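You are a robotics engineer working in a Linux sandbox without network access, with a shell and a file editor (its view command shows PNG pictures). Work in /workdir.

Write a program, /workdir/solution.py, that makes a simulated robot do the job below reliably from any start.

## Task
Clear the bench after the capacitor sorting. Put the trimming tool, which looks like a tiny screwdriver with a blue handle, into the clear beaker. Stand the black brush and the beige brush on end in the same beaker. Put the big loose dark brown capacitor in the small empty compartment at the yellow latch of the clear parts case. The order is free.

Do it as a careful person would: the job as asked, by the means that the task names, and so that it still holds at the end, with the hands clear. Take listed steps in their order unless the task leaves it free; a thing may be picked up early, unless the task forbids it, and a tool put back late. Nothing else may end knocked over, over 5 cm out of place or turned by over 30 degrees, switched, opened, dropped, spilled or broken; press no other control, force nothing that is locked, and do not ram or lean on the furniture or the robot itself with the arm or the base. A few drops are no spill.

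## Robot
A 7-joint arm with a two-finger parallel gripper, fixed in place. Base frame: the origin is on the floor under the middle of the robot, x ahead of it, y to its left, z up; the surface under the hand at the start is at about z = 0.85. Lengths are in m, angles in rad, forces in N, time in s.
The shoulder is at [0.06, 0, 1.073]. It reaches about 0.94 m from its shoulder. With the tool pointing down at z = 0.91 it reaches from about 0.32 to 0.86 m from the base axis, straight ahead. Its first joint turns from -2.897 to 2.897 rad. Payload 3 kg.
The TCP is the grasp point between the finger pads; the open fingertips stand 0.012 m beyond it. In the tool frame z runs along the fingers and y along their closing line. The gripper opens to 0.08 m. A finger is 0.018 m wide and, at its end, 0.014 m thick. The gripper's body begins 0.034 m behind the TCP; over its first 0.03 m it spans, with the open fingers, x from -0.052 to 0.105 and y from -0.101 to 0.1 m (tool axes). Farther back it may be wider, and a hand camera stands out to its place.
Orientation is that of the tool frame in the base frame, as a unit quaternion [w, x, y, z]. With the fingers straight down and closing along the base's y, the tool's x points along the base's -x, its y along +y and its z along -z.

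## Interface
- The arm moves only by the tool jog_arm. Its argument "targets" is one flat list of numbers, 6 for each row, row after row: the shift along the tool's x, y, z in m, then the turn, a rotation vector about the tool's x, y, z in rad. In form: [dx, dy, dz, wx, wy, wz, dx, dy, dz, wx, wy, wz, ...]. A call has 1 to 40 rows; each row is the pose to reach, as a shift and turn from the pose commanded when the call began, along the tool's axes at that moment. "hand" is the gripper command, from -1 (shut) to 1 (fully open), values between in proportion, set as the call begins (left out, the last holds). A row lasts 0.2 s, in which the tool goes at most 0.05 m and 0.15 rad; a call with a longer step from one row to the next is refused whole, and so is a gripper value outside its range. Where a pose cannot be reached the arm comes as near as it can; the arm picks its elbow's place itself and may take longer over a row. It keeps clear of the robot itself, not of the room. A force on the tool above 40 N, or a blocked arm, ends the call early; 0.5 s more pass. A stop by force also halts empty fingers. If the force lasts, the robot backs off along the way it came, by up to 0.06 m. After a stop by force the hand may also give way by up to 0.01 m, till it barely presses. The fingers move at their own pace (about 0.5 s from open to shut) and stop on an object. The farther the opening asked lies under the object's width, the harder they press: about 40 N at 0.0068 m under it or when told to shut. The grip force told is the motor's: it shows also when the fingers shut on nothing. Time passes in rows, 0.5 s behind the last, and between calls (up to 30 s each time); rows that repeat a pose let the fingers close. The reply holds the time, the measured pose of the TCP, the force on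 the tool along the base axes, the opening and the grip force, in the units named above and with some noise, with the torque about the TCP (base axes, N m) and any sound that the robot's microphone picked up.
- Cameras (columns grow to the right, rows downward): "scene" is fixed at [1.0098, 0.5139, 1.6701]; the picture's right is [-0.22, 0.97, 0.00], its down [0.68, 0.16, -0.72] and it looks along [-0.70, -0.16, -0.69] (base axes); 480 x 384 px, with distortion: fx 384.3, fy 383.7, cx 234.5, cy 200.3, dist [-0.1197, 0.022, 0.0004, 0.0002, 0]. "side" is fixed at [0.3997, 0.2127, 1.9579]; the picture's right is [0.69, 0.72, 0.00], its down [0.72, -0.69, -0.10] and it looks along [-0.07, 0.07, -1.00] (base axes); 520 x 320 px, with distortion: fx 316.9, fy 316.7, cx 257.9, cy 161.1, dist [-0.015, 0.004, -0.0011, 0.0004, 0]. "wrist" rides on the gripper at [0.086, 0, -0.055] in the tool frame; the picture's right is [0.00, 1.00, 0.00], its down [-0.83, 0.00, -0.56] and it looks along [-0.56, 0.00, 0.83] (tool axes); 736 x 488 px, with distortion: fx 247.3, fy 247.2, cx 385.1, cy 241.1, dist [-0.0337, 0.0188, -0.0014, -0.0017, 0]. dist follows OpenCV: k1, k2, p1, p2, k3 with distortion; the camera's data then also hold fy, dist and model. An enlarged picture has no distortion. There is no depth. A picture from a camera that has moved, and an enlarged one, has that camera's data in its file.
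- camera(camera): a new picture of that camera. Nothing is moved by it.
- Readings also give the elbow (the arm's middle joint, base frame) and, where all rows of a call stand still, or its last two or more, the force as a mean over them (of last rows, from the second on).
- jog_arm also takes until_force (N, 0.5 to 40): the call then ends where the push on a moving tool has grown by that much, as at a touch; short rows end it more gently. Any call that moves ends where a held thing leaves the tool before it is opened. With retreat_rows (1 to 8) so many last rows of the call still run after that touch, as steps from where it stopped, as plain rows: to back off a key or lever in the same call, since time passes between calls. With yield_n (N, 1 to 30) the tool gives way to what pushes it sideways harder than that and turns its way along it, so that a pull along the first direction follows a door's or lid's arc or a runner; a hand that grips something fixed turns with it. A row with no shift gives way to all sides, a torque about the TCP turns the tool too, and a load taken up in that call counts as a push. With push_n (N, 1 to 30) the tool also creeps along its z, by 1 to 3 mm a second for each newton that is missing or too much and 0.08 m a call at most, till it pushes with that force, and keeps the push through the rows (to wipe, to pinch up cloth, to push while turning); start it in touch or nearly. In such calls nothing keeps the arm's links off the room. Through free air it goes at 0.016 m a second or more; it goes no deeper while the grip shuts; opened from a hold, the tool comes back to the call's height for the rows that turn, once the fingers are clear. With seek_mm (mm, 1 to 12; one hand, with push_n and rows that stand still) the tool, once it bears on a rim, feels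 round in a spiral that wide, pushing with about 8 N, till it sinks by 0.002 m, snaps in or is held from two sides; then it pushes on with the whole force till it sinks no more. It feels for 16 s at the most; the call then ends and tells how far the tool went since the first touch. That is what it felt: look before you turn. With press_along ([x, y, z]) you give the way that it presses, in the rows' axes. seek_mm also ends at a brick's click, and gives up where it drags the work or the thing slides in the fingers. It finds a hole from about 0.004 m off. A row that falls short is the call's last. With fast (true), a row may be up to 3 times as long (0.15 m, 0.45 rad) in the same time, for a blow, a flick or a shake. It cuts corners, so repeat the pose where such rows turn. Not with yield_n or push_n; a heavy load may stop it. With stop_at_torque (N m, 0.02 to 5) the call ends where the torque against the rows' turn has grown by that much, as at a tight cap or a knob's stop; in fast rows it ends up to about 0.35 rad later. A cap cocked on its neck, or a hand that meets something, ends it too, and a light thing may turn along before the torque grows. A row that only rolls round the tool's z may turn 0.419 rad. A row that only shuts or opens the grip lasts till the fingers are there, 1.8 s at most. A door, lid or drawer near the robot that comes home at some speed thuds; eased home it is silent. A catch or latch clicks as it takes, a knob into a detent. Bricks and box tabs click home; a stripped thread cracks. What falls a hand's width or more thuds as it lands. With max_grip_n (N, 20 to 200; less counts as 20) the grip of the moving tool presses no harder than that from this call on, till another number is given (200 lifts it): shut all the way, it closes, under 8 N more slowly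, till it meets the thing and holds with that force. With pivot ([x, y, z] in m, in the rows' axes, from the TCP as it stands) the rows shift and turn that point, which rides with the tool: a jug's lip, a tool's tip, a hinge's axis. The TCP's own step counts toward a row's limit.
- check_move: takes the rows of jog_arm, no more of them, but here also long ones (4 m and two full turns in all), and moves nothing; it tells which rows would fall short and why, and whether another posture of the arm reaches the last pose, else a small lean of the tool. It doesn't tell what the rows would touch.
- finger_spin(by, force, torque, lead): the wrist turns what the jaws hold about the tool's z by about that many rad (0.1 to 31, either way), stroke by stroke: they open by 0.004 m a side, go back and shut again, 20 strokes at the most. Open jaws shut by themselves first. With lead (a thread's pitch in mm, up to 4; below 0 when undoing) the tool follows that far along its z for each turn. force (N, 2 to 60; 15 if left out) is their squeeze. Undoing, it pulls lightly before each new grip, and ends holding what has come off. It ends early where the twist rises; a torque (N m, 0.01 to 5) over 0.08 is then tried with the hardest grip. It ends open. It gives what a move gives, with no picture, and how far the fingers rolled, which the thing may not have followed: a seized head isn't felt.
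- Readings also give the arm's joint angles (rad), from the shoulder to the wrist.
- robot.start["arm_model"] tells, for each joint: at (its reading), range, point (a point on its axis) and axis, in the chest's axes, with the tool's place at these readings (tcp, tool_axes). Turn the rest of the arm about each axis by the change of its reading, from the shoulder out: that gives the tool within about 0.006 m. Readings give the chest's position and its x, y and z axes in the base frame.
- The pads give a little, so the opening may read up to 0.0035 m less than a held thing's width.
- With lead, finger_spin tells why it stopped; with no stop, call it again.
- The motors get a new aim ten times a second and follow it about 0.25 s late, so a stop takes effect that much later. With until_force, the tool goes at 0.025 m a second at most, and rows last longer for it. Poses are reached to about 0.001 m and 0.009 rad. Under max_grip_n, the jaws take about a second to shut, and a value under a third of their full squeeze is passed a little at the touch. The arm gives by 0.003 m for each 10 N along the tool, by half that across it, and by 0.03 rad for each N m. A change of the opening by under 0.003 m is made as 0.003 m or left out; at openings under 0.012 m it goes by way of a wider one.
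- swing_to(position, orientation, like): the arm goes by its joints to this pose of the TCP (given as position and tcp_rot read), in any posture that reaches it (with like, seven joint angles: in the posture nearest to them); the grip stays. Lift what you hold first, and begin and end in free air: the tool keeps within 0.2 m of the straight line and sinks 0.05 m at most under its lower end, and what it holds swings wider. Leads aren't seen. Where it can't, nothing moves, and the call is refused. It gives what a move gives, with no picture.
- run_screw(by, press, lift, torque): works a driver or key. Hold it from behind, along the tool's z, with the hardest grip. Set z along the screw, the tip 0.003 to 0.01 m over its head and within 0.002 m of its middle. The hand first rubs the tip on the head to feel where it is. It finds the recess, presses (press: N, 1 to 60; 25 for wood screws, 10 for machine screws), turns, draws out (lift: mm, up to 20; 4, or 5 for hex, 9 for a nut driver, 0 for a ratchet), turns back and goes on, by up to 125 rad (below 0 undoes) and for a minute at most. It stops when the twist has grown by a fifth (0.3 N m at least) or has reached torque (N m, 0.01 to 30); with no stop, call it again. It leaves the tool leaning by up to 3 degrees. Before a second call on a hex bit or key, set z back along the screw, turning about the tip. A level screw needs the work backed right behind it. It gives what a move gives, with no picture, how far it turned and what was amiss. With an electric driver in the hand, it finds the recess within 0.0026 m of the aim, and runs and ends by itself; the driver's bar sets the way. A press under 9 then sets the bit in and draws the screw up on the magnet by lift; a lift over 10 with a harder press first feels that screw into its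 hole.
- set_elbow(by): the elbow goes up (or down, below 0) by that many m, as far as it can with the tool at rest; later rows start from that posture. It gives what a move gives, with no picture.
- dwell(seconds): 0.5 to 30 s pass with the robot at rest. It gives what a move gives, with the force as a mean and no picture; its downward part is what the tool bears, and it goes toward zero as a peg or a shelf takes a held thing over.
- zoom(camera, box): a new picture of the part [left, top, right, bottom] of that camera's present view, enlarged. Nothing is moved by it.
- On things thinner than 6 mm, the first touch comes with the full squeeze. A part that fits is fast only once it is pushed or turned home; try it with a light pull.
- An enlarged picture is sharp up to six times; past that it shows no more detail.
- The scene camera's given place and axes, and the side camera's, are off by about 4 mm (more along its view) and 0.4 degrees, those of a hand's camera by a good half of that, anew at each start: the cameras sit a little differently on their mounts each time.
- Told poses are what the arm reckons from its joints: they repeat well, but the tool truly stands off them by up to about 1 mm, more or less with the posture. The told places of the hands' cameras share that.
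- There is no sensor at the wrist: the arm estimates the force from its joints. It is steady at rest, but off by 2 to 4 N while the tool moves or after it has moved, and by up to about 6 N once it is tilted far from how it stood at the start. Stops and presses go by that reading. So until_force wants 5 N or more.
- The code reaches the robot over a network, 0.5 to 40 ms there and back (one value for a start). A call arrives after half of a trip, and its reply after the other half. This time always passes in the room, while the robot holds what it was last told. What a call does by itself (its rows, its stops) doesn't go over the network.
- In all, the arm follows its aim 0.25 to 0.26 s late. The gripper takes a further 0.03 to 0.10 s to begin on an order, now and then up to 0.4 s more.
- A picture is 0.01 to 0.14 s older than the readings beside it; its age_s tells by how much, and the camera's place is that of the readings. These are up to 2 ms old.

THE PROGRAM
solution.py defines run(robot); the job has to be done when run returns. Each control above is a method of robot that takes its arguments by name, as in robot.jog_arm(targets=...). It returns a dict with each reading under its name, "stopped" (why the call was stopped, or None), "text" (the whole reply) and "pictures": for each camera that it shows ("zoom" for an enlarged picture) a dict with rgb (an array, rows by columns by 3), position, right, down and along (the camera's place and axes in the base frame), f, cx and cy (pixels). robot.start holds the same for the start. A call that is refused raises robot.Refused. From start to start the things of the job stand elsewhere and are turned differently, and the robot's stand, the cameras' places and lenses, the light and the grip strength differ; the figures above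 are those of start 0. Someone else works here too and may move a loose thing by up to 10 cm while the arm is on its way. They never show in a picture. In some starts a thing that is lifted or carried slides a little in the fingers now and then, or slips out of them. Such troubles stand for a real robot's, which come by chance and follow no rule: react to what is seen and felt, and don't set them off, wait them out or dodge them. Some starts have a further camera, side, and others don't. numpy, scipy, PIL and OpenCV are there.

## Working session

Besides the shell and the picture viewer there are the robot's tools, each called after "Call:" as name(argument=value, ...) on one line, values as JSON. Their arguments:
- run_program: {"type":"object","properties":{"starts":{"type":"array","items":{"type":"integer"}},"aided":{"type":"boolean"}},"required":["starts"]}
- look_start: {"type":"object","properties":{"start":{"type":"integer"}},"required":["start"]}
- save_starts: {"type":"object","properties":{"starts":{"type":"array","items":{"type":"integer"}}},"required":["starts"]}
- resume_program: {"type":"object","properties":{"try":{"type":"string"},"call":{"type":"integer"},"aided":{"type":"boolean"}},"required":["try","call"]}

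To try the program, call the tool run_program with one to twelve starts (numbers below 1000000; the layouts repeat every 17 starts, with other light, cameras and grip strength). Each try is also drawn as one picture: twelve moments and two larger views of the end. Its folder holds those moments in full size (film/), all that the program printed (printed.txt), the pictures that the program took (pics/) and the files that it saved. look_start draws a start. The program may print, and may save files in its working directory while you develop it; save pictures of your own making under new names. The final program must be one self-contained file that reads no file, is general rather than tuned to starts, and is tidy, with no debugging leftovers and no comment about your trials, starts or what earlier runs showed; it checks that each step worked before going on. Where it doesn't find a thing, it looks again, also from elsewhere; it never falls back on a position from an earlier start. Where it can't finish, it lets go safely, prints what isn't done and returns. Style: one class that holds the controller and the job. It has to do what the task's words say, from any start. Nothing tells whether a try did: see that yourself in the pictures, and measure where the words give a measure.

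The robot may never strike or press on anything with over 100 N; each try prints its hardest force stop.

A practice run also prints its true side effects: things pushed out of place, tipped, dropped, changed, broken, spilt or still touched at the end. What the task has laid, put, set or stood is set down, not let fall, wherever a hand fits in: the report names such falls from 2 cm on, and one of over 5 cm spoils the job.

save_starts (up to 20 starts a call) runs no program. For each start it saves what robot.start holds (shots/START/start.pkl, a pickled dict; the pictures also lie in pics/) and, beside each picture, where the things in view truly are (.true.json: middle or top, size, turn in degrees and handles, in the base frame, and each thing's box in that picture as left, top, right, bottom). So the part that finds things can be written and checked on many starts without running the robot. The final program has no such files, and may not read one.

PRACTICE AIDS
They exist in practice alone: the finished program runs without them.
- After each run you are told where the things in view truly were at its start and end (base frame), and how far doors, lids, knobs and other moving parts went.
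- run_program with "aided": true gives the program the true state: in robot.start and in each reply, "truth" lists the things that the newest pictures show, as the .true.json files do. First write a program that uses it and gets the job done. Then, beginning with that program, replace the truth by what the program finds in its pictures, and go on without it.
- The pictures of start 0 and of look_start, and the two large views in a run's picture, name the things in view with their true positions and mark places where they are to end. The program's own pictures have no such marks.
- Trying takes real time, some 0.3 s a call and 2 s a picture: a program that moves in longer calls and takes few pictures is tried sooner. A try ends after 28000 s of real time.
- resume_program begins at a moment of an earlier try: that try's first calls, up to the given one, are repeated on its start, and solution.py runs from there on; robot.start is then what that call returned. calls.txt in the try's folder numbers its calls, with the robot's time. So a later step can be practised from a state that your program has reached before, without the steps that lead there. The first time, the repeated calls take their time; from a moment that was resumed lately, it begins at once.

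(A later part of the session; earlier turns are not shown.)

```bash
cd /workdir; sed -n 1,330p solution.py
```

```text
"""Clears the bench: tool and brushes into the beaker, the big capacitor into the parts case.

A pose is [x, y, z, yaw, tilt]: the tool's x heads along yaw and is raised by tilt.
A rod is taken with the hand tilted one way and stood up by tilting the hand the other way.
"""
import contextlib
import itertools

import cv2
import numpy as np
from scipy import ndimage, optimize
from scipy.spatial.transform import Rotation

BENCH, HIGH = 0.85, 1.22
UP = np.array([0.0, 0.0, 1.0])
RISE = np.array([0.0, 0.0, 1.0, 0.0, 0.0])
SHOULDER = np.array([0.06, 0.0, 1.073])
POLE = np.array([-0.167, 0.166])
CAMERA = np.array([0.086, 0.0, -0.055])
PAD_CORNER = (0.0085, 0.0095, -0.006)
WRIST_RANGE = (-2.1, 3.6)
MAP_HALF, MAP_CELL = 1.1, 0.001

RIM_Z, RIM_RADIUS, BEAKER_FLOOR = BENCH + 0.094, 0.0345, BENCH + 0.003
LATCH_Z, CASE_FLOOR = BENCH + 0.0613, BENCH + 0.002

TOOL, BLACK, BEIGE, CAPACITOR = "trimming tool", "black brush", "beige brush", "capacitor"
BEAKER, LATCH = "beaker", "latch"
# Lengths count from the middle of the handle or can toward the blade, bristles or leads.
# down: which way the end lies that goes in first; grips: where the fingers take hold to put it away;
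# gap: how far above the floor of its place the hand may have to let go of it.
BRUSH = dict(half=0.0525, tip=0.0795, radius=0.005, rest=0.005, tip_radius=0.007,
             down=-1, grips=(0.0445, 0.038), gap=0.019)
THINGS = {
    TOOL: dict(colour="blue", half=0.023, tip=0.059, radius=0.0065, rest=0.0045, tip_radius=0.0015,
               down=1, grips=(-0.013,), gap=0.028),
    BLACK: dict(BRUSH, colour="black"),
    BEIGE: dict(BRUSH, colour="tan"),
    CAPACITOR: dict(colour="lump", half=0.0165, tip=0.0235, radius=0.009, rest=0.009, tip_radius=0.004, gap=0.036),
}
COVERS = {TOOL: ("tan", "black"), BLACK: ("tan",), BEIGE: ()}
PLACES = {TOOL: BEAKER, BLACK: BEAKER, BEIGE: BEAKER, CAPACITOR: LATCH}
SURE = {TOOL: 0.55, BLACK: 0.62, BEIGE: 0.5, CAPACITOR: 0.62, BEAKER: 0.42, LATCH: 0.6}
TRIES = 10


class BenchJob:
    def __init__(self, robot):
        self.robot = robot
        self.now = robot.start
        self.rng = np.random.default_rng(0)
        self.yaw = self.wrist_yaw()
        self.cramped = False
        self.mount = np.zeros(3)
        self.known = {}
        self.stowed = {}
        self.held = None
        self.tries = dict.fromkeys(THINGS, 0)
        self.misses = dict.fromkeys(THINGS, 0)
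        self.bench_cells = self.grid([0, 0], MAP_HALF, 0.004, BENCH)
        self.bareness = np.full(self.bench_cells.shape[:2], -1.0, np.float32)

    # Geometry

    @staticmethod
    def heading(angle):
        return np.stack([np.cos(angle), np.sin(angle), 0 * angle], -1)

    @staticmethod
    def azimuth(point):
        return np.arctan2(point[1] - SHOULDER[1], point[0] - SHOULDER[0])

    @staticmethod
    def apart(a, b):
        return np.linalg.norm((np.asarray(a)[..., :2] - np.asarray(b)[..., :2]), axis=-1)

    @staticmethod
    def frame(yaw, tilt):
        c, s, ct, st = np.cos(yaw), np.sin(yaw), np.cos(tilt), np.sin(tilt)
        x = np.stack([c * ct, s * ct, st], -1)
        z = np.stack([c * st, s * st, -ct], -1)
        return np.stack([x, np.cross(z, x), z], -1)

    @staticmethod
    def grid(centre, half, step, z):
        ticks = np.arange(-half, half + step / 2, step)
        return np.stack(np.broadcast_arrays(centre[0] + ticks[:, None], centre[1] + ticks, z), -1)

    def yaws(self, point, direction):
        """The headings along a direction that the wrist can turn to over a point."""
        neutral = self.azimuth(point) + np.pi
        turn = (np.arctan2(direction[1], direction[0]) - neutral - WRIST_RANGE[0]) % (2 * np.pi) + WRIST_RANGE[0]
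        return [neutral + turn] if turn < WRIST_RANGE[1] else []

    @staticmethod
    def finger_parts(width):
        """Eight corners for each convex piece of the two fingers, in the tool frame."""
        sections = [(0.009, 0, 0.0145, 0.012), (0.009, 0, 0.0145, -0.005),
                    (0.0105, 0.011, 0.0255, -0.022), (0.0105, 0.011, 0.0255, -0.034)]
        return np.array([[(x, side * (width / 2 + y), z) for half, inner, outer, z in sections[i:i + 2]
                          for x in (-half, half) for y in (inner, outer)] for side in (1, -1) for i in range(3)])

    @staticmethod
    def skin(corners, step):
        """Points on the faces of a six-sided solid."""
        corners = np.reshape(corners, (2, 2, 2, 3))
        counts = [int(np.linalg.norm(np.diff(corners, axis=i), axis=-1).max() / step) + 2 for i in range(3)]
        weights = [np.linspace([1, 0], [0, 1], n) for n in counts]
        points = np.einsum("ai,bj,ck,ijkx->abcx", *weights, corners)
        outer = np.ones(counts, bool)
        outer[1:-1, 1:-1, 1:-1] = False
        return points[outer]

    def hand_points(self, width):
        """Fingers, body, camera and wrist as points in the tool frame."""
        boxes = [((-0.021, 0.021), (-0.102, 0.102), (-0.045, -0.034), 0.005),
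                 ((-0.028, 0.028), (-0.104, 0.104), (-0.125, -0.045), 0.008),
                 ((-0.052, -0.030), (-0.017, 0.017), (-0.083, -0.045), 0.006),
                 ((0.074, 0.109), (-0.016, 0.016), (-0.084, -0.048), 0.006),
                 ((0.030, 0.080), (-0.012, 0.012), (-0.100, -0.068), 0.008),
                 ((-0.075, 0.045), (-0.075, 0.045), (-0.150, -0.105), 0.015)]
        points = [self.skin(part, 0.004) for part in self.finger_parts(width)]
        points += [self.skin(list(itertools.product(x, y, z)), step) for x, y, z, step in boxes]
        ring = self.heading(np.arange(0, 2 * np.pi, 0.13))
        points += [ring * (0.1 + 0.06 * np.sin(a)) + UP * (0.06 * np.cos(a) - 0.207) for a in (0, 0.5, 1.0, 1.5)]
        return np.vstack(points)

    def thing_points(self, name, pose, step=0.003):
        shape, along = THINGS[name], pose["along"]
        side = np.cross(along, UP + [0.01, 0.02, 0])
        side /= np.linalg.norm(side)
        angles = np.arange(0, 2 * np.pi, step / 0.006)
        ring = np.outer(np.cos(angles), side) + np.outer(np.sin(angles), np.cross(along, side))
        back = shape["tip" if name == CAPACITOR else "half"]
        lengths = np.linspace(-back, shape["tip"], int((back + shape["tip"]) / step) + 1)
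        radii = np.where(np.abs(lengths) > shape["half"], shape["tip_radius"], shape["radius"])
        return (pose["centre"] + lengths[:, None, None] * along + radii[:, None, None] * ring).reshape(-1, 3)

    def load_points(self, width):
        points = self.hand_points(width)
        return np.vstack([points, self.thing_points(self.held["name"], self.held)]) if self.held else points

    # The room as a height map

    def relief(self, margin, without=None, stray=0.0):
        """Height of what stands at each millimetre of the bench, widened by a margin; the beaker may have strayed."""
        def cell(points):
            return np.round((np.asarray(points)[..., 1::-1] + MAP_HALF) / MAP_CELL).astype(np.int32)

        def rectangle(origin, along, lengths, half_width):
            across = np.cross(UP, along) * half_width
            return cell([origin + along * lengths[i] + across * side for i, side in ((0, 1), (1, 1), (1, -1), (0, -1))])

        coarse = self.clutter()
        size = 4 * len(coarse) - 3
        ground = cv2.resize(coarse, (size, size), interpolation=cv2.INTER_NEAREST)
        for name, pose in self.known.items():
            if name in THINGS:
                shape = THINGS[name]
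                lengths = (-shape["half"] - 0.008, shape["tip"] + 0.008)
                outline = rectangle(pose["centre"], pose["along"], lengths, shape["radius"] + 0.008)
                cv2.fillConvexPoly(ground, outline, BENCH)
        if LATCH in self.known:
            edge, inward = self.known[LATCH]["centre"], self.known[LATCH]["along"]
            cv2.fillConvexPoly(ground, rectangle(edge, inward, (-0.004, 0.26), 0.165), LATCH_Z)
            cv2.fillConvexPoly(ground, rectangle(edge, inward, (-0.02, 0), 0.033), LATCH_Z)
            cv2.fillConvexPoly(ground, rectangle(edge, inward, (0.001, 0.069), 0.0295), CASE_FLOOR)
        solids = [self.thing_points(name, pose, 0.001) for name, pose in {**self.known, **self.stowed}.items()
                  if name in THINGS and name != without]
        if BEAKER in self.known:
            middle = tuple(cell(self.known[BEAKER]["centre"]).tolist())
            cv2.circle(ground, middle, 39, RIM_Z + 0.001, -1)
            cv2.circle(ground, middle, 32, BEAKER_FLOOR, -1)
            if stray:
                top = BENCH + 0.125 if {BLACK, BEIGE} & set(self.stowed) else RIM_Z
                zone = cv2.circle(np.zeros_like(ground), middle, 39 + int(stray / MAP_CELL), top, -1)
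                ground = np.maximum(ground, zone)
        for points in solids:
            index = np.clip(cell(points), 0, size - 1)
            np.maximum.at(ground, (index[:, 1], index[:, 0]), points[:, 2])
        return cv2.dilate(ground, (self.disc if margin < 0.008 else self.square)(2 * margin / MAP_CELL))

    def bench_top(self):
        """Mask of the bench's top: the hull of the largest bright, plain area."""
        bright = cv2.morphologyEx((self.bareness > 0.78).astype(np.uint8), cv2.MORPH_OPEN, self.disc(7))
        outlines = cv2.findContours(bright, cv2.RETR_EXTERNAL, cv2.CHAIN_APPROX_SIMPLE)[0]
        top = np.zeros_like(bright)
        return cv2.fillConvexPoly(top, cv2.convexHull(max(outlines, key=cv2.contourArea)), 1) if outlines else top

    def clutter(self):
        """Bench never seen bare carries something: small spots and the heaps by the case are low, the rest tall."""
        taken = cv2.erode(self.bench_top(), self.disc(5)) & (self.bareness >= 0) & (self.bareness < 0.5)
        taken = cv2.morphologyEx(taken, cv2.MORPH_OPEN, self.disc(3))
        heights = np.float32(BENCH + 0.02 * taken)
        heights[cv2.morphologyEx(taken, cv2.MORPH_OPEN, self.disc(11)) > 0] = BENCH + 0.16
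        if LATCH in self.known:
            heights[(taken > 0) & (self.apart(self.bench_cells, self.known[LATCH]["centre"]) < 0.36)] = BENCH + 0.038
        return heights

    def chart(self, view):
        near = self.apart(self.bench_cells, view["eye"]) < 1.6 * (view["eye"][2] - BENCH)
        seen = near & (self.sample(view, "seen", self.bench_cells) > 0.9)
        self.bareness[seen] = np.maximum(self.bareness, self.sample(view, "bare", self.bench_cells))[seen]

    @staticmethod
    def lowest(ground, places, points):
        """How low the TCP may sink at each place, with these points riding on it."""
        cells = ((np.atleast_2d(places)[:, None, 1::-1] + MAP_HALF) / MAP_CELL).astype(np.float32)
        cells = cells + (points[:, 1::-1] / MAP_CELL).astype(np.float32)
        heights = cv2.remap(ground, cells, None, cv2.INTER_NEAREST, borderMode=cv2.BORDER_REPLICATE)
        return (heights - points[:, 2].astype(np.float32)).max(1)

    def fits(self, ground, pose, points):
        """Whether points of the tool frame are clear of the ground at a pose."""
        return self.lowest(ground, pose, points @ self.frame(*pose[3:]).T)[0] < pose[2]

    # Motion

    def tool(self):
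        w, x, y, z = self.now["tcp_rot"]
        return np.array(self.now["position"]), Rotation.from_quat([x, y, z, w]).as_matrix()

    def here(self):
        position, axes = self.tool()
        turn = np.arctan2(axes[0, 1], -axes[1, 1]) - self.yaw
        return np.r_[position, self.yaw + (turn + np.pi) % (2 * np.pi) - np.pi, np.arctan2(axes[2, 0], -axes[2, 2])]

    def rows(self, path):
        """Shifts and turns from the present pose; the turns run on past half a circle."""
        position, axes = self.tool()
        quaternions = Rotation.from_matrix(axes.T @ self.frame(path[:, 3], path[:, 4])).as_quat()
        quaternions *= np.cumprod(np.sign((quaternions * np.vstack([[0, 0, 0, 1], quaternions[:-1]])).sum(1)))[:, None]
        sines = np.linalg.norm(quaternions[:, :3], axis=1, keepdims=True)
        turns = quaternions[:, :3] * 2 * np.arctan2(sines, quaternions[:, 3:]) / np.maximum(sines, 1e-9)
        return np.hstack([(path[:, :3] - position) @ axes, turns]).ravel().tolist()

    def steps(self, stops, step, turn):
        stops = np.vstack([self.here(), *stops])
        change = np.diff(stops, axis=0)
        effort = np.maximum(np.linalg.norm(change[:, :3], axis=1) / step, np.linalg.norm(change[:, 3:], axis=1) / turn)
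        marks = np.r_[0, np.cumsum(effort + 1e-6)]
        times = np.linspace(0, marks[-1], int(marks[-1]) + 2)[1:]
        return np.stack([np.interp(times, marks, column) for column in stops.T], 1)

    def follow(self, path, **options):
        for part in np.array_split(path, len(path) // 40 + 1):
            self.yaw = (self.here()[3] + part[-1, 3]) / 2
            self.now = self.robot.jog_arm(targets=self.rows(part), **options)
            self.yaw = self.here()[3]
            self.check_hold()
            if self.now["stopped"]:
                return False
        return True

    def move(self, *stops, step=0.03, turn=0.1, **options):
        """Goes through the stops; False if a touch ended the move early."""
        path = self.steps(stops, step, turn)
        if not self.follow(path, **options):
            return False
        miss = np.abs(self.here() - path[-1])
        if miss[:3].max() > 0.006 + 0.012 * self.apart(path[0], path[-1]) or miss[3:].max() > 0.06:
            self.cramped = True
            raise RuntimeError("the arm fell short of its aim")
        return True

    def check_hold(self):
        if self.held and self.now["width"] < 0.004:
            self.end_hold()
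            raise RuntimeError("it slipped from the fingers")

    def end_hold(self):
        position, axes = self.tool()
        held, self.held = self.held, None
        self.known[held["name"]] = dict(centre=position + axes @ held["centre"], along=axes @ held["along"], fit=0.0)

    def grip(self, width):
        self.now = self.robot.jog_arm(targets=[0.0] * 18, hand=float(np.clip(width / 0.04 - 1, -1, 1)), max_grip_n=60)

    def sweep(self, goal, count):
        """Poses from here to the goal on an arc round the shoulder."""
        here = self.here()
        path = np.linspace(here, goal, count)
        angles = np.linspace(self.azimuth(here), self.azimuth(goal), count)
        radii = np.linspace(self.apart(here, SHOULDER), self.apart(goal, SHOULDER), count)
        path[:, :2] = (SHOULDER + radii[:, None] * self.heading(angles))[:, :2]
        return path

    def travel(self, goal, width=None):
        """Goes to a pose in free air, rising over whatever stands on the way."""
        if self.cramped or abs(self.now["joint angles"][0] - self.azimuth(self.now["position"])) > 1.5:
            self.unwind()
        points = self.load_points(max(width or 0, self.now["width"]))
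        ground = self.relief(0.012, stray=0.1 if self.held and self.held["name"] != CAPACITOR else 0.0)
        path = self.sweep(goal, 41)
        clearance = 0.02 if self.held else 0.035
        needs = np.array([self.lowest(ground, pose, points @ self.frame(*pose[3:]).T)[0] for pose in path]) + clearance
        spans = np.maximum(np.abs(np.arange(41) - np.arange(41)[:, None]) - 2, 0)
        path[:, 2] = np.maximum(path[:, 2], (needs - 0.01 * spans).max(1))
        options = dict(step=0.03, turn=0.1) if self.held else dict(step=0.04, turn=0.13)
        if width is not None:
            options["hand"] = width / 0.04 - 1
        if not ((path[0, 2] < self.here()[2] + 0.003 or self.move(path[0])) and self.move(*path, **options)):
            raise RuntimeError("the arm met something on its way")

    def unwind(self):
        """Swings a cramped or wound-up arm back to its usual posture, if it gets high enough over the bench."""
        here = self.here()
        angle = float(np.clip(self.azimuth(here), -0.4, 1.2))
        position = np.r_[(SHOULDER + 0.48 * self.heading(angle))[:2], HIGH]
        orientation = np.roll(Rotation.from_matrix(self.frame(angle + np.pi, 0.0)).as_quat(), 1)
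        self.follow(self.steps([np.r_[here[:2], HIGH, here[3:]]], 0.03, 0.1))
        if self.now["position"][2] > HIGH - 0.08:
            with contextlib.suppress(self.robot.Refused):
                self.now = self.robot.swing_to(position=position.tolist(), orientation=orientation.tolist(),
                                               like=[angle, -0.2, 0.0, 1.9, 0.0, 1.4, 0.0])
                self.yaw, self.cramped = self.wrist_yaw(), False
                self.check_hold()

    def wrist_yaw(self):
        return self.azimuth(self.now["position"]) + np.pi - self.now["joint angles"][6]

    def wrist(self, pose):
        return pose[..., :3] - 0.21 * self.frame(pose[..., 3], pose[..., 4])[..., 2]

    def passes(self, path):
        return "would fall short" not in self.robot.check_move(targets=self.rows(path))

    def reaches(self, goal):
        """Whether the arm can go over to a pose and down onto it, clear of the pole on its stand."""
        path = self.sweep(goal, 12)[1:]
```

```bash
cd /workdir; sed -n 330,700p solution.py
```

```text
        path = self.sweep(goal, 12)[1:]
        path[:, 2] = max(self.now["position"][2], goal[2] + 0.1)
        return self.apart(self.wrist(path), POLE).min() > 0.17 and self.passes(np.vstack([path, goal]))

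    def leave_pole(self):
        """Brings the hand from beside the pole over the bench; a route is angles and radii round the shoulder.

        A forearm that lies behind the pole only gets free if the hand passes between pole and shoulder.
        """
        here = self.here()
        begin = self.azimuth(here)
        first = (begin, self.apart(here, SHOULDER))
        routes = [[first, (1.5, 0.47)]]
        routes += [[first, (begin + 0.15, wide), (3.1, wide), (3.1, tucked), (1.1, tucked), (1.1, 0.47)]
                   for wide in (0.46, 0.54) for tucked in (0.09, 0.14, 0.04)]
        for route, height in itertools.product(routes, (HIGH, HIGH - 0.05)):
            angles, radii = np.vstack([np.linspace(a, b, 9)[1:] for a, b in zip(route, route[1:])]).T
            places = SHOULDER + radii[:, None] * self.heading(angles)
            path = np.c_[places[:, :2], np.full(len(places), height), here[3] + angles - begin, 0 * angles]
            if self.passes(path) and self.move(*path):
                return
        raise RuntimeError("the arm does not get past the pole")

    def bend(self, pose):
        """How far the wrist is from straight with the elbow up; bending backward does not count."""
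        arm = self.wrist(pose) - SHOULDER
        reach = np.linalg.norm(arm)
        slope = np.arcsin(arm[2] / reach) - np.arccos(min((0.048 + reach ** 2) / (0.786 * reach), 1)) - 0.28
        ahead, aside, below = self.frame(*pose[3:])[:, 2] @ self.frame(np.arctan2(arm[1], arm[0]), slope)
        return np.arctan2(np.hypot(aside, max(below, 0)), ahead)

    def strain(self, pose):
        """Grows as a pose folds or stretches the arm, nears the pole, or winds up or straightens the wrist."""
        reach = np.linalg.norm(self.wrist(pose) - SHOULDER)
        turn = abs(pose[3] - self.azimuth(pose) - np.pi - np.mean(WRIST_RANGE))
        cramp = max(0.38 - reach, reach - 0.72, 0.22 - self.apart(self.wrist(pose), POLE), 0)
        return 10 * cramp + max(turn - 1.6, 0) + 0.05 * turn + 3 * max(0.55 - self.bend(pose), 0)

    def sink(self, goal):
        """Lowers the hand by feel; returns how far above the goal it ended. A touch counts if it comes again."""
        for _ in range(4):
            height = self.now["position"][2]
            if height < goal[2] + 0.015 or self.move(goal + 0.01 * RISE, step=0.005, until_force=6):
                self.move(goal, step=0.002, until_force=6)
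            short = self.now["position"][2] - goal[2]
            if short < 0.002 or self.now["position"][2] > height - 0.006:
                break
        return short

    # Pictures

    @staticmethod
    def ramp(value, zero, one):
        return np.clip((value - zero) / (one - zero), 0, 1).astype(np.float32)

    @staticmethod
    def disc(size):
        return cv2.getStructuringElement(cv2.MORPH_ELLIPSE, (int(size) | 1,) * 2)

    @staticmethod
    def square(size):
        return np.ones((int(size) | 1,) * 2, np.uint8)

    @staticmethod
    def pixels(view, points):
        rays = (points - view["eye"]).astype(np.float32) @ view["lens"].T.astype(np.float32)
        return rays[..., :2] / np.maximum(rays[..., 2:], 1e-3)

    def sample(self, view, layer, points, interpolation=cv2.INTER_LINEAR):
        at = self.pixels(view, points)
        return cv2.remap(view[layer], at.reshape(len(at), -1, 2), None, interpolation).reshape(at.shape[:-1])

    def look(self):
        return self.digest(self.robot.camera(camera="wrist")["pictures"]["wrist"])

    def digest(self, picture):
        """Undistorts a wrist picture and splits it into layers that depend little on the light."""
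        fx, fy = picture["f"], picture.get("fy", picture["f"])
        matrix = np.array([[fx, 0, picture["cx"]], [0, fy, picture["cy"]], [0, 0, 1]])
        rgb = cv2.undistort(picture["rgb"], matrix, np.array(picture.get("dist", np.zeros(5))))
        position, axes = self.tool()
        view = dict(eye=picture["position"] + axes @ self.mount, tcp=position, axes=axes,
                    lens=matrix @ np.array([picture["right"], picture["down"], picture["along"]]))
        seen = np.pad(np.ones(np.subtract(rgb.shape[:2], 6), np.uint8), 3)
        for part in self.finger_parts(self.now["width"]):
            cv2.fillConvexPoly(seen, cv2.convexHull(self.pixels(view, position + part @ axes.T).astype(np.int32)), 0)
        seen[int(self.pixels(view, position + axes @ [0.019, 0, -0.034])[1]):] = 0
        seen = cv2.erode(seen, self.disc(15), borderValue=1)
        smooth = cv2.GaussianBlur(rgb.astype(np.float32), (0, 0), 0.7) + 4
        grey = smooth.mean(2)
        white = np.median(smooth[(seen > 0) & (grey > 0.75 * np.percentile(grey[seen > 0], 93))], 0)
        scale = fx / max(view["eye"][2] - BENCH, 0.12)
        shade = grey / cv2.morphologyEx(cv2.GaussianBlur(grey, (0, 0), 1.5), cv2.MORPH_CLOSE, self.square(0.05 * scale))
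        warm = np.log(smooth[..., 0] / smooth[..., 2] * white[2] / white[0])
        red, green = smooth[..., 0] / white[0], smooth[..., 1] / smooth[..., 0]
        ramp = self.ramp
        dark = ramp(shade, 0.65, 0.45)
        solid = np.maximum(ramp(shade, 0.68, 0.5), ramp(np.abs(warm), 0.12, 0.28))
        view.update(
            seen=seen.astype(np.float32), grey=grey, shade=shade,
            lump=cv2.morphologyEx(solid, cv2.MORPH_CLOSE, self.disc(0.008 * scale)),
            blue=ramp(-warm, 0.35, 0.7) * ramp(shade, 0.65, 0.5),
            black=dark * ramp(np.abs(warm), 0.4, 0.22),
            brown=dark * ramp(warm, 0.1, 0.3),
            warm=ramp(warm, 0.1, 0.28),
            tan=ramp(warm, 0.12, 0.32) * ramp(warm, 1.3, 1.0) * ramp(shade, 0.3, 0.45),
            yellow=ramp(warm, 0.5, 1.1) * ramp(green, 0.4, 0.55) * ramp(red, 0.4, 0.6),
            line=ramp(grey / cv2.morphologyEx(grey, cv2.MORPH_CLOSE, self.disc(4 + 0.004 * scale)), 0.95, 0.72),
            bare=(cv2.morphologyEx(solid, cv2.MORPH_CLOSE, self.disc(0.016 * scale)) < 0.3) * grey / white.mean())
        for layer, dx, dy in (("sides", 1, 0), ("ends", 0, 1)):
            slope = np.linalg.norm(cv2.Sobel(cv2.GaussianBlur(smooth, (0, 0), 0.6), cv2.CV_32F, dx, dy), axis=2)
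            view[layer] = slope / (cv2.dilate(slope, np.ones((1 + 8 * dy, 1 + 8 * dx), np.uint8)) + 25)
        return view

    def climb(self, score, start, spread, rounds=7):
        """Refines a guess by ever narrower random trials."""
        best, spread = np.array(start, float), np.array(spread, float)
        for _ in range(rounds):
            trials = best + self.rng.normal(size=(250, len(best))) * spread
            trials[0] = best
            best = trials[np.argsort(-score(trials))[:8]].mean(0)
            spread = spread * 0.62
        return best, float(score(best[None])[0])

    def calibrate(self, views):
        """Finds how the camera sits on its mount from the edges of the dark finger pads."""
        x, y, z = PAD_CORNER
        share = np.linspace(0.15, 0.85, 10)[:, None]
        edge = np.vstack([share * [0, 0, 0.016], share * [-2 * x, 0, 0]]) + [x, y + self.now["width"] / 2, z]

        def contrast(shifts):
            total = 0
            for view, offset in itertools.product(views, (0.0003, 0.0006, 0.001, -0.0003, -0.0006, -0.001)):
                points = edge + [0, offset, 0]
                points = np.vstack([points, points * [1, -1, 1]]) - shifts[:, None]
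                grey = self.sample(view, "grey", view["tcp"] + points @ view["axes"].T)
                total += np.sign(offset) * np.log(grey + 1).mean(1)
            return total / 3 / len(views)

        shift, fit = self.climb(contrast, np.zeros(3), [0.003] * 3, 10)
        if fit > 0.3:
            self.mount = self.mount + shift
            for view in views:
                view["eye"] = view["eye"] + view["axes"] @ shift

    def patch(self, view, layer, centre, along, across, lengths, widths):
        """Mean of a layer over a small lattice, for each of many poses."""
        s, t = (v.reshape(-1, 1) for v in np.meshgrid(lengths, widths))
        points = centre[:, None] + s * along[:, None] + t * across[:, None]
        seen = self.sample(view, "seen", points)
        return (self.sample(view, layer, points) * seen).sum(1) / np.maximum(seen.sum(1), 0.3 * len(s))

    def likeness(self, view, name, centre, along, step=0.003, colour=None):
        """How well the picture shows a thing at each of many poses, 1 at best."""
        shape = THINGS[name]
        half, radius, colour = shape["half"], shape["radius"], colour or shape["colour"]
        sight = centre - view["eye"]
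        distance = np.linalg.norm(sight, axis=1, keepdims=True)
        across = np.cross(along, sight / distance)
        across /= np.linalg.norm(across, axis=1, keepdims=True) + 1e-9
        end_on = np.abs((along * sight).sum(1, keepdims=True)) / distance
        along = along + np.cross(sight / distance, across) * end_on * 0.7 * radius / half

        def mean(layer, lengths, widths):
            return self.patch(view, layer, centre, along, across, lengths, widths)

        body = np.linspace(0.001 - half, half - 0.001, int(2 * half / step) + 2)
        inner = np.linspace(0.001 - radius, radius - 0.001, 4)
        outer = radius + np.array([0.0015, 0.004])
        ends, beyond = half - np.array([0.001, 0.003]), half + np.array([0.001, 0.003, 0.006])
        score = 0.75 * (mean(colour, body, inner) - mean(colour, body, np.r_[-outer, outer]))
        if name in (BLACK, BEIGE):
            bristles = half + np.linspace(0.012, 0.026, 5)
            tuft = mean("brown", bristles, inner[1:3]) - mean("brown", beyond + 0.027, inner[1:3])
            return score + 0.25 * (mean(colour, -ends, inner) - mean(colour, -beyond, inner) + tuft - 1)
        score += 0.25 * (mean(colour, np.r_[-ends, ends], inner) - mean(colour, np.r_[-beyond, beyond], inner))
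        if name == CAPACITOR:
            brown = self.ramp(mean("brown", body, np.linspace(0.002 - radius, radius - 0.002, 7)), 0, 0.15)
            score += (0.1 + 0.3 * self.ramp(distance[:, 0], 0.42, 0.3)) * (brown - 1)
            around = [mean(colour, side * (half + np.array([0.011, 0.015])), inner) for side in (1, -1)]
            around += [mean(colour, body, side * (radius + np.array([0.006, 0.01]))) for side in (1, -1)]
            score -= 0.35 * np.max(around, 0)
        return score

    def find(self, view, name, around, half):
        """Poses at which the picture shows a thing near a place, the best first."""
        finder = {BEAKER: self.find_rim, LATCH: self.find_latch}.get(name)
        found = finder(view, around, half) if finder else self.find_lying(view, name, around, half)
        return sorted(found, key=lambda pose: -pose["fit"])

    def find_lying(self, view, name, around, half):
        z = BENCH + THINGS[name]["rest"]

        def score(x, step=0.003):
            return self.likeness(view, name, np.c_[x[:, :2], np.full(len(x), z)], self.heading(x[:, 2]), step)

        cells = self.grid(around, half, 0.004, z)
        filled = self.sample(view, THINGS[name]["colour"], cells) * self.sample(view, "seen", cells)
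        cells = cells[(filled > 0.5) & (cv2.blur(filled, (13, 13)) < 0.55) & (self.apart(cells, SHOULDER) < 0.8)]
        if not len(cells):
            return []
        angles = np.arange(0, 2 * np.pi, 0.13) if name in (BLACK, BEIGE) else np.arange(0, np.pi, 0.2)
        scores = np.array([score(np.c_[cells[:, :2], np.full(len(cells), angle)], 0.015) for angle in angles])
        best = scores.max(0)
        found = []
        while len(found) < 6 and best.max() > 0.15:
            k = best.argmax()
            one_way = self.climb(score, [*cells[k, :2], angles[scores[:, k].argmax()]], [0.003, 0.003, 0.08])
            turned = one_way[0] + [0, 0, np.pi] + np.arange(-0.03, 0.03, 0.002)[:, None] * self.heading(one_way[0][2])
            other_way = self.climb(score, turned[score(turned).argmax()], [0.002, 0.002, 0.04])
            both_ways = [dict(centre=np.r_[x[:2], z], along=self.heading(x[2]), fit=fit)
                         for x, fit in (one_way, other_way)]
            if name == TOOL:
                min(both_ways, key=lambda pose: self.blade(view, pose["centre"], pose["along"]))["fit"] -= 0.1
            found += both_ways
            best[self.apart(cells, cells[k]) < 0.04] = 0
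        return found

    def blade(self, view, centre, along):
        """Strength of a thin line leaving the tool's handle this way."""
        lengths, widths = np.linspace(0.028, 0.056, 30), np.linspace(-0.006, 0.006, 25)
        points = centre + lengths[:, None, None] * along + widths[:, None] * np.cross(UP, along)
        profile = np.median(self.sample(view, "shade", points), 0)
        return np.abs(profile[8:-8] - (profile[3:-13] + profile[13:-3]) / 2).max()

    def find_rim(self, view, around, half):
        ring = self.heading(np.arange(0, 2 * np.pi, np.pi / 24))

        def score(x):
            centre = np.c_[x, np.full(len(x), RIM_Z)][:, None]
            on, inside, outside = (self.sample(view, "line", centre + ring * (RIM_RADIUS + d))
                                   for d in (0, -0.004, 0.005))
            seen = self.sample(view, "seen", centre + ring * RIM_RADIUS)
            return ((on - (inside + outside) / 2) * seen).mean(1) / np.maximum(seen.mean(1), 0.75)

        cells = self.grid(around, half + 0.04, 0.0015, RIM_Z)
        off_rim = np.abs(self.apart(self.grid([0, 0], 0.042, 0.0015, 0.0), [0, 0]) - RIM_RADIUS)
        on, beside = (np.exp(-((off_rim - d) / 0.001) ** 2) for d in (0, 0.0045))
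        lines = self.sample(view, "line", cells) * self.sample(view, "seen", cells)
        response = cv2.filter2D(lines, -1, on / on.sum() - beside / beside.sum())
        x, fit = self.climb(score, cells.reshape(-1, 3)[response.argmax(), :2], [0.001, 0.001])
        return [dict(centre=np.r_[x, RIM_Z], fit=fit)]

    def find_latch(self, view, around, half):
        """The middle of the latch's inner edge, and the way into the case."""
        span, depth = np.linspace(-0.029, 0.029, 12), np.linspace(-0.012, -0.002, 4)
        lip = np.array([0.0005, 0.0015, 0.003])

        def score(x):
            centre, inward = np.c_[x[:, :2], np.full(len(x), LATCH_Z)], self.heading(x[:, 2])

            def mean(lengths, widths):
                return self.patch(view, "yellow", centre, inward, np.cross(UP, inward), lengths, widths)

            ends = mean(depth, np.r_[lip - 0.0318, 0.0318 - lip]) - mean(depth, np.r_[-lip - 0.0318, 0.0318 + lip])
            edge = mean(-lip, span) - mean(lip, span)
            return (ends + edge + mean(depth - 0.004, span) - mean([-0.04, 0.01], span)) / 3

        cells = self.grid(around, half + 0.04, 0.002, LATCH_Z)
        mask = self.sample(view, "yellow", cells) * self.sample(view, "seen", cells) > 0.5
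        count, labels, stats, _ = cv2.connectedComponentsWithStats(mask.astype(np.uint8))
        found = []
        for k in range(1, count):
            if 150 < stats[k, cv2.CC_STAT_AREA] < 900:
                points = cells[labels == k][:, :2]
                middle = points.mean(0)
                inward = np.linalg.eigh(np.cov(points.T))[1][:, 0]
                inward = inward * np.sign(inward @ (middle - SHOULDER[:2]))
                guess = [*(middle + 0.011 * inward), np.arctan2(inward[1], inward[0])]
                x, fit = self.climb(score, guess, [0.003, 0.003, 0.1])
                found.append(dict(centre=np.r_[x[:2], LATCH_Z], along=self.heading(x[2]), fit=fit))
        return found

    def find_standing(self, views, name):
        """The pose at which several pictures show a rod with its foot on the beaker's floor; others may cover it."""
        shape = THINGS[name]
        views = [dict(view, seen=view["seen"] * np.prod([1 - view[layer] for layer in COVERS[name]], 0))
                 for view in views]
        floor = np.r_[self.known[BEAKER]["centre"][:2], BEAKER_FLOOR + 0.002]
        foot_to_middle = shape["tip"] if shape["down"] > 0 else shape["half"]
        colour = "warm" if name == BEIGE else shape["colour"]

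        def poses(x):
            upward = np.c_[x[:, 2:], np.sqrt(np.maximum(1 - (x[:, 2:] ** 2).sum(1), 0.01))]
            return floor + x[:, :2] @ np.eye(2, 3) + upward * foot_to_middle, -shape["down"] * upward

        def score(x, step=0.006):
            outside = np.maximum(np.linalg.norm(x[:, :2], axis=1) - 0.033, 0)
            return np.mean([self.likeness(view, name, *poses(x), step, colour) for view in views], 0) - 30 * outside

        directions = self.heading(self.rng.uniform(0, 2 * np.pi, (2, 16000)))[..., :2]
        feet, tops = directions * 0.03 * self.rng.uniform(0, 1, (2, 16000, 1)) ** 0.4
        rise = 0.05 if name == TOOL else 0.092
        trials = np.c_[feet, (tops - feet) / np.hypot(rise, self.apart(tops, feet))[:, None]]
        starts = trials[np.argsort(-score(trials, 0.02))[:4]]
        results = [self.climb(score, start, [0.004, 0.004, 0.05, 0.05]) for start in starts]
        x, fit = max(results, key=lambda result: result[1])
        centre, along = poses(x[None])
        return dict(centre=centre[0], along=along[0], fit=fit)

    def find_held(self, view):
        """The held rod's pose in the tool frame, from the outline of the face that it turns to the camera."""
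        name, centre, along = (self.held[key] for key in ("name", "centre", "along"))
        shape = THINGS[name]
        half, grip, angle = shape["half"], -centre @ along, np.arctan2(along[2], along[0])
        sides = np.array([(s, y, 0.004) for s in np.linspace(0.004 - half, half - 0.004, 24)
                          for y in (shape["radius"] - 0.0001, 0.0001 - shape["radius"])])
        tip = (shape["tip"], min(shape["tip_radius"] / 2, 0.003), min(shape["tip_radius"], 0.004))
        ends = [(-half, 0.003, 0.004), (half, 0.003, 0.004), tip]
        ends = np.array([(s, y, h) for s, width, h in ends for y in np.linspace(-width, width, 4)])
        usual = np.array([0.018, 0.014, 0.35, 0.001, 0.015])
        bounds = np.c_[-usual, usual]
        bounds[0] = min(grip - half, -usual[0]), max(grip + half, usual[0])

        def poses(x):
            way = np.c_[np.cos(angle + x[:, 2]), x[:, 4], np.sin(angle + x[:, 2])]
            shift = x[:, [0]] * way + x[:, [1]] * np.cross([0, 1, 0], way) + x[:, [3]] * [0, 1, 0]
            return centre + grip * (along - way) + shift, way

        def score(x):
            middle, way = poses(x)
            across = np.broadcast_to([0.0, 1.0, 0.0], way.shape)
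            axes = np.stack([way, across, np.cross(across, way) * np.sign(along[0])], 1)
            total = -0.035 * np.minimum(np.linalg.norm((x / usual)[:, :3], axis=1), 2)
            for layer, points, weight in (("sides", sides, 0.7), ("ends", ends, 0.3)):
                points = view["tcp"] + (middle[:, None] + points @ axes) @ view["axes"].T
                total += weight * self.sample(view, layer, points, cv2.INTER_CUBIC).mean(1)
            return total

        best = optimize.differential_evolution(
            lambda x: -score(x.T), bounds, strategy="rand1bin", popsize=60, maxiter=90, tol=0, mutation=(0.3, 0.8),
            recombination=0.9, seed=0, polish=False, x0=np.zeros(5), updating="deferred", vectorized=True)
        middle, way = poses(best.x[None] * [1, 1, 1, 0, 0])
        return dict(centre=middle[0], along=way[0], fit=-best.fun)

    # Looking for things

    def look_from(self, pose):
        self.travel(pose, None if self.held else 0.08)
        return self.look()

    def viewpoint(self, angle, radius, height, yaw, tilt):
        """The hand's pose that puts the camera at an angle and radius from the shoulder and a height over the bench."""
        eye = np.r_[(SHOULDER + radius * self.heading(angle))[:2], BENCH + height]
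        return np.r_[eye - self.frame(yaw, tilt) @ CAMERA, yaw, tilt]

    def look_at(self, place, height):
        """Looks down on a place from straight above, as far as the arm reaches."""
        angle, radius = self.azimuth(place), np.clip(self.apart(place, SHOULDER), 0.25, 0.78)
        poses = [self.viewpoint(angle, radius, height, angle + np.pi + turn, 0.35) for turn in np.arange(-1.4, 3, 0.7)]
        return self.look_from(min(poses, key=lambda pose: self.strain(pose) + 0.1 * abs(pose[3] - self.yaw)))

    def survey(self, names, radius, height, shift=0.0):
        """Looks over all the bench within reach; returns for each name the likely poses, the best first."""
        angles = np.arange(1.7 - shift, -0.7, -0.55)
        if self.azimuth(self.now["position"]) < angles.mean():
            angles = angles[::-1]
        views = [self.look_from(self.viewpoint(angle, radius, height, angle + np.pi, 0.2)) for angle in angles]
        if not self.mount.any():
            self.calibrate(views)
        leads = {name: [] for name in names}
        for view, angle in zip(views, angles):
            self.chart(view)
            for name in names:
                leads[name] += self.find(view, name, SHOULDER + (radius + 0.12) * self.heading(angle), 0.42)
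        top = self.bench_cells[cv2.erode(self.bench_top(), self.disc(7)) > 0]
        for name, poses in leads.items():
            leads[name] = []
            for pose in sorted(poses, key=lambda pose: -pose["fit"]):
                distinct = all(self.apart(pose["centre"], other["centre"]) > 0.04 for other in leads[name])
                if pose["fit"] > 0.6 * SURE[name] and distinct and (self.apart(top, pose["centre"]) < 0.004).any():
```

```bash
cd /workdir; sed -n 700,1044p solution.py
```

```text
                if pose["fit"] > 0.6 * SURE[name] and distinct and (self.apart(top, pose["centre"]) < 0.004).any():
                    leads[name].append(pose)
        return leads

    def note(self, name, pose):
        if name == BEAKER and BEAKER in self.known:
            for rod in set(self.stowed) - {CAPACITOR}:
                self.stowed[rod]["centre"] += pose["centre"] - self.known[BEAKER]["centre"]
        self.known[name] = pose

    def spot(self, view, name, around, half):
        """Notes where the picture surely shows a thing; False if it does not."""
        found = self.find(view, name, around, half)
        if found and found[0]["fit"] > SURE[name]:
            self.note(name, found[0])
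            return True
        return False

    def confirm(self, view, name):
        """A thing's pose in the picture if it still is where it was noted, else None."""
        noted = self.known[name]
        for pose in self.find(view, name, noted["centre"], 0.02):
            in_line = name == BEAKER or pose["along"] @ noted["along"] > 0.98
            if pose["fit"] > 0.65 * SURE[name] and self.apart(pose["centre"], noted["centre"]) < 0.007 and in_line:
                return pose
        return None

    def locate(self, name):
        """Finds a thing from close by, searching the bench if need be; returns the picture that shows it."""
        def places():
            if name in self.known:
                yield self.known[name]["centre"]
            for sweep in ((0.4, 0.42, 0.27), (0.55, 0.32, 0.0)):
                yield from (pose["centre"] for pose in self.survey([name], *sweep)[name][:3])

        for place in places():
            for _ in range(3):
                view = self.look_at(place, 0.3 if name == BEAKER else 0.25)
                if not self.held:
                    self.chart(view)
                if not self.spot(view, name, place, 0.2):
                    break
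                if self.apart(self.known[name]["centre"], place) < 0.05:
                    return view
                place = self.known[name]["centre"]
        self.known.pop(name, None)
        raise RuntimeError(f"the {name} is nowhere to be seen")

    def inspect_beaker(self):
        """Looks into the beaker from above and from two sides, and notes which rods stand in it and how.

        Of a brush once seen there a glimpse is enough. The tool lies wholly under the rim and needs none.
        """
        for _ in range(3):
            views = [self.locate(BEAKER)]
            middle = self.known[BEAKER]["centre"]
            neutral = self.azimuth(middle) + np.pi
            yaws = neutral + np.array((0.4, 2.0) if self.yaw > neutral else (-1.2, 0.4))
            views += [self.look_from(np.r_[middle[:2], RIM_Z + 0.11, yaw, -0.35])
                      for yaw in yaws[np.argsort(np.abs(yaws - self.yaw))]]
            if self.confirm(views[-1], BEAKER):
                break
        for name in (TOOL, BLACK, BEIGE):
            pose = self.find_standing(views, name)
            on_bench = name in self.known and name not in self.stowed
            covered = self.stowed.get(name, {}).get("fit") and (name == TOOL or pose["fit"] > 0.08)
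            if pose["fit"] > (0.45 if on_bench else 0.2):
                self.stowed[name] = pose
                self.known.pop(name, None)
            elif not covered:
                self.stowed.pop(name, None)

    def compartment(self):
        return np.r_[(self.known[LATCH]["centre"] + 0.035 * self.known[LATCH]["along"])[:2], CASE_FLOOR]

    def inspect_case(self):
        """Looks into the compartment and notes whether the capacitor lies in it."""
        view = self.look_at(self.compartment(), 0.22)
        if not self.spot(view, LATCH, self.known[LATCH]["centre"], 0.05):
            view = self.locate(LATCH)
        centre, inward = self.compartment() + 0.012 * UP, self.known[LATCH]["along"]
        across, lattice = np.cross(UP, inward), np.linspace(-0.028, 0.028, 40)
        brown = self.patch(view, "brown", centre[None], inward[None], across[None], lattice, lattice * 0.83)[0]
        if brown > 0.015:
            self.stowed[CAPACITOR] = dict(centre=centre, along=across, fit=brown)
            self.known.pop(CAPACITOR, None)
        else:
            self.stowed.pop(CAPACITOR, None)

    # Handling

    def grasp_pose(self, pose, grip, yaw, tilt):
        """The hand's pose with its pads' lowest corner beside the thing, just clear of the bench."""
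        corner = 0.012 * np.sin(tilt) - 0.009 * np.cos(tilt) * np.sign(tilt)
        point = pose["centre"] + grip * pose["along"] - corner * self.heading(yaw)
        return np.r_[point[:2], BENCH + 0.012 * np.cos(tilt) + 0.009 * abs(np.sin(tilt)) + 0.0015, yaw, tilt]

    def grasps(self, name, pose, ground, final):
        """The grasps that the surroundings leave room for, the best first: to put a thing away, or else to move it."""
        shape = THINGS[name]
        if not final:
            grips = (0.0,) if name == CAPACITOR else shape["half"] * np.array([0, 0.4, -0.4, 0.85, -0.85])
            ways, tilts, skews = (1, -1), (0.0, 0.4, -0.4, 0.7), (0.0, 0.3, -0.3, 0.6, -0.6)
        elif name == CAPACITOR:
            grips, ways, tilts, skews = (0.0,), (1, -1), (0.0,), (0.0,)
        else:
            grips, ways, tilts, skews = shape["grips"], (shape["down"],), (0.7, 0.56, 0.42), (0.0,)
        found = []
        for grip, way, tilt, skew, play in itertools.product(grips, ways, tilts, skews, (0.02, 0.01)):
            for yaw in self.yaws(pose["centre"], way * (pose["along"] + np.tan(skew) * np.cross(UP, pose["along"]))):
                goal = self.grasp_pose(pose, grip, yaw, tilt)
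                cost = 2 * abs(tilt - tilts[0]) + 6 * abs(skew) + 50 * (0.02 - play) + 30 * abs(grip - grips[0])
                width = 2 * shape["radius"] + play + 0.025 * abs(skew)
                found.append(dict(goal=goal, grip=grip, width=width, cost=cost + self.strain(goal)))
        for grasp in sorted(found, key=lambda grasp: grasp["cost"]):
            if (grasp["cost"] < 2 or not final) and self.fits(ground, grasp["goal"], self.hand_points(grasp["width"])):
                yield grasp

    def choose_grasp(self, name, final):
        for margin in (0.006, 0.002):
            for grasp in itertools.islice(self.grasps(name, self.known[name], self.relief(margin, name), final), 12):
                if self.reaches(grasp["goal"]):
                    return grasp
        return None

    def pick(self, name):
        """Takes a thing up; returns whether the grasp is one to put it away with. After two misses it is only moved."""
        view = self.locate(name)
        if BEAKER in self.known and not self.confirm(view, BEAKER):
            self.spot(view, BEAKER, self.known[BEAKER]["centre"], 0.12)
        self.misses[name] += 1
        grasp = self.choose_grasp(name, True) if self.misses[name] % 3 else None
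        final = grasp is not None
        grasp = grasp or self.choose_grasp(name, False)
        if grasp is None:
            raise RuntimeError("there is no room for the fingers")
        self.travel(grasp["goal"] + 0.06 * RISE, grasp["width"])
        planned, pose = self.known[name], self.confirm(self.look(), name)
        if pose is None:
            raise RuntimeError("it is no longer under the hand")
        turn = np.cross(planned["along"], pose["along"])[2]
        goal = self.grasp_pose(pose, grasp["grip"], grasp["goal"][3] + turn, grasp["goal"][4])
        self.move(np.r_[goal[:2], self.here()[2], goal[3:]])
        if self.sink(goal) > 0.004:
            raise RuntimeError("the hand met something on its way down")
        self.grip(0)
        if not -0.006 < self.now["width"] - 2 * THINGS[name]["radius"] < 0.003:
            raise RuntimeError("the fingers did not close on it")
        position, axes = self.tool()
        pinched = (pose["centre"] + grasp["grip"] * pose["along"] - position) @ axes * [1, 0, 1]
        along = pose["along"] @ axes * [1, 0, 1]
        along /= np.linalg.norm(along)
        self.held = dict(name=name, origin=goal, centre=pinched - grasp["grip"] * along, along=along)
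        self.misses[name] = 0
        del self.known[name]
        self.move(self.here() + 0.03 * RISE, step=0.01)
        return final

    def has_slid(self, view):
        """Whether the held rod sits otherwise in the fingers than noted; if so, notes how."""
        if self.held["name"] == CAPACITOR:
            return False
        shape, pose = THINGS[self.held["name"]], self.find_held(view)
        if pose["fit"] < 0.6:
            raise RuntimeError("it sits askew in the fingers")
        ends = np.outer([-shape["half"], shape["tip"]], pose["along"] - self.held["along"])
        shifts = np.linalg.norm(pose["centre"] - self.held["centre"] + ends, axis=1)
        if shifts.max() < 0.007:
            return False
        self.held.update(pose)
        if shifts.min() > 0.025:
            raise RuntimeError("it is held far from the planned grip")
        return True

    def let_go(self, play):
        self.end_hold()
        self.grip(self.now["width"] + play)

    def leave(self):
        self.let_go(0.016)
        self.move(self.here() + 0.05 * RISE, step=0.01)

    def free_places(self):
        """Poses that lay the held thing on a free part of the bench, each with the grasp that takes it from there."""
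        name, along = self.held["name"], self.held["along"]
        ground = self.relief(0.015)
        tilt = float(np.clip(np.arctan(along[2] / along[0]), -0.4, 0.7))
        room = cv2.distanceTransform(self.bench_top() & (self.bareness > 0.5), cv2.DIST_L2, 3)[::8, ::8]
        cells = self.bench_cells[::8, ::8]
        costs = self.apart(cells, self.here()) + np.abs(self.apart(cells, SHOULDER) - 0.5)
        costs += 9 * (room < 8) - 0.012 * np.minimum(room, 20)
        places = cells.reshape(-1, 3)[np.argsort(costs.ravel())[:60]]
        points = self.load_points(self.now["width"] + 0.02)
        for place, turn in itertools.product(places, (1.3, -1.0, 0.6, 1.9)):
            direction = self.heading(self.azimuth(place) + np.pi + turn) * THINGS[name].get("down", 1)
            grasp = next(self.grasps(name, dict(centre=place, along=direction), ground, True), None)
            for yaw in self.yaws(place, direction * np.sign(along[0])):
                axes = self.frame(yaw, tilt)
                height = BENCH - (points @ axes[2]).min() + 0.0005
                goal = np.r_[(place - axes @ self.held["centre"])[:2], height, yaw, tilt]
                if grasp and grasp["cost"] < 0.7 and self.fits(ground, goal, points):
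                    yield goal, grasp["goal"]

    def lay_down(self):
        """Lays the held thing where it is easy to take again, or else where it came from."""
        places = itertools.islice(self.free_places(), 16)
        goal = next((goal for goal, grasp in places if self.reaches(goal) and self.reaches(grasp)), self.held["origin"])
        self.travel(goal + 0.02 * RISE)
        if self.sink(goal) > 0.02:
            self.bareness[self.apart(self.bench_cells, goal) < 0.02] = 0
            self.move(self.here() + 0.03 * RISE, step=0.01)
            self.locate(BEAKER)
            raise RuntimeError("something is in the way on the bench")
        self.leave()

    def placements(self, middle, floor, attitudes, play):
        """For each yaw and tilt, the pose near a middle that gets the held thing lowest; the best first."""
        ground = self.relief(0.002)
        points = self.load_points(self.now["width"] + play)
        thing = self.thing_points(self.held["name"], self.held)
        offsets = self.grid([0, 0], 0.022, 0.002, 0.0)
        found = []
        for yaw, tilt in attitudes:
            axes = self.frame(yaw, tilt)
            places = middle + offsets.reshape(-1, 3)
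            heights = self.lowest(ground, places, points @ axes.T).reshape(offsets.shape[:2]) + 0.002
            gaps = np.minimum(heights + (thing @ axes[2]).min() - floor, 0.06)
            costs = gaps + ndimage.gaussian_filter(gaps, 1.5, mode="constant", cval=0.06)
            k = costs.argmin()
            goal = np.r_[places[k, :2], heights.flat[k], yaw, tilt]
            found.append(dict(goal=goal, gap=gaps.flat[k], cost=costs.flat[k] + 0.01 * self.strain(goal)))
        return sorted(found, key=lambda placement: placement["cost"])

    def choose_placement(self, play):
        name = self.held["name"]
        if name == CAPACITOR:
            middle, floor = self.compartment(), CASE_FLOOR
            along_wall = np.cross(UP, self.known[LATCH]["along"])
            attitudes = [(yaw, tilt) for way in (1, -1) for yaw in self.yaws(middle, way * along_wall)
                         for tilt in (-0.3, -0.15, 0.15, 0.3)]
        else:
            middle, floor = self.known[BEAKER]["centre"], BEAKER_FLOOR
            down = THINGS[name]["down"] * self.held["along"]
            upright = np.arctan2(down[2], down[0]) - np.pi / 2
            attitudes = [(self.azimuth(middle) + np.pi + turn, upright + lean)
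                         for turn in np.arange(*WRIST_RANGE, 0.3) for lean in (0.03, 0.17, 0.3)]
        widest_gap = THINGS[name]["gap"] if self.tries[name] < 3 else 0.042
        for placement in self.placements(middle, floor, attitudes, play)[:20]:
            if placement["gap"] < widest_gap and self.reaches(placement["goal"]):
                return placement["goal"]
        raise RuntimeError("the hand finds no way in")

    def stow(self):
        """Lowers the held thing into its place and lets go of it there."""
        name = self.held["name"]
        mark = PLACES[name]
        play, height = (0.007, 0.11) if mark == BEAKER else (0.005, 0.06)
        touches = 0
        for _ in range(6):
            goal = self.choose_placement(play)
            above = goal + height * RISE
            view = self.look_from(np.r_[above[:4], max(above[4], -0.6)])
            slid = self.has_slid(view)
            if not self.confirm(view, mark):
                self.locate(mark)
            elif not slid:
                if above[4] < -0.6:
                    self.travel(above)
                if self.sink(goal) < 0.008:
                    self.let_go(play)
                    self.stowed[name] = self.known[name]
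                    away = 0.015 * UP - 0.025 * self.frame(*goal[3:])[:, 2] if mark == BEAKER else 0.03 * UP
                    self.move(self.here() + np.r_[away, 0, 0], step=0.006)
                    self.move(self.here() + 0.05 * RISE, step=0.012, hand=-0.3)
                    return
                self.move(above, step=0.01)
                self.locate(mark)
                touches += 1
                if touches == 2:
                    break
        raise RuntimeError("it does not go in")

    def put_away(self, name):
        print(f"Putting away the {name}.")
        if PLACES[name] not in self.known:
            self.locate(PLACES[name])
        if not self.pick(name):
            self.lay_down()
            if not self.pick(name):
                raise RuntimeError("it cannot be taken the right way")
        self.stow()

    def inspect(self, name):
        if PLACES[name] in self.known:
            (self.inspect_case if name == CAPACITOR else self.inspect_beaker)()

    def back_off(self):
        if self.now["width"] < 0.03:
            self.grip(self.now["width"] + 0.008)
        self.move(self.here() + max(BENCH + 0.15 - self.now["position"][2], 0.0) * RISE, step=0.012)

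    def attempt(self, step, *arguments):
        """Runs a step; tells what went wrong, if anything, and returns whether it worked."""
        try:
            step(*arguments)
        except (RuntimeError, self.robot.Refused) as trouble:
            print(f"Trouble: {trouble}.")
            return False
        return True

    def recover(self):
        """Leaves the hand empty and in free air."""
        for _ in range(3):
            if self.held:
                self.attempt(self.lay_down)
        if self.held:
            self.attempt(self.sink, self.here() + (BENCH - self.now["position"][2]) * RISE)
        self.attempt(self.leave if self.held else self.back_off)

    def get_bearings(self):
        if self.azimuth(self.now["position"]) > 1.7:
            self.leave_pole()
        self.known = {name: poses[0] for name, poses in self.survey(list(SURE), 0.42, 0.42).items() if poses}
        for mark in (LATCH, BEAKER):
            self.attempt(self.locate, mark)

    def run(self):
        """Takes the things in turn; one that keeps failing or is not found waits till the others are done."""
        for _ in range(2):
            if self.attempt(self.get_bearings):
                break
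        while waiting := [name for name in THINGS if name not in self.stowed and self.tries[name] < TRIES]:
            name = min(waiting, key=lambda name: 2 * self.tries[name] // TRIES)
            self.tries[name] += 1
            if not self.attempt(self.put_away, name):
                self.recover()
            if name not in self.known:
                self.tries[name] += TRIES // 2
            self.attempt(self.inspect, name)
        missing = [name for name in THINGS if name not in self.stowed]
        print("Not put away: " + ", ".join(missing) if missing else "The bench is cleared.")


def run(robot):
    BenchJob(robot).run()
```

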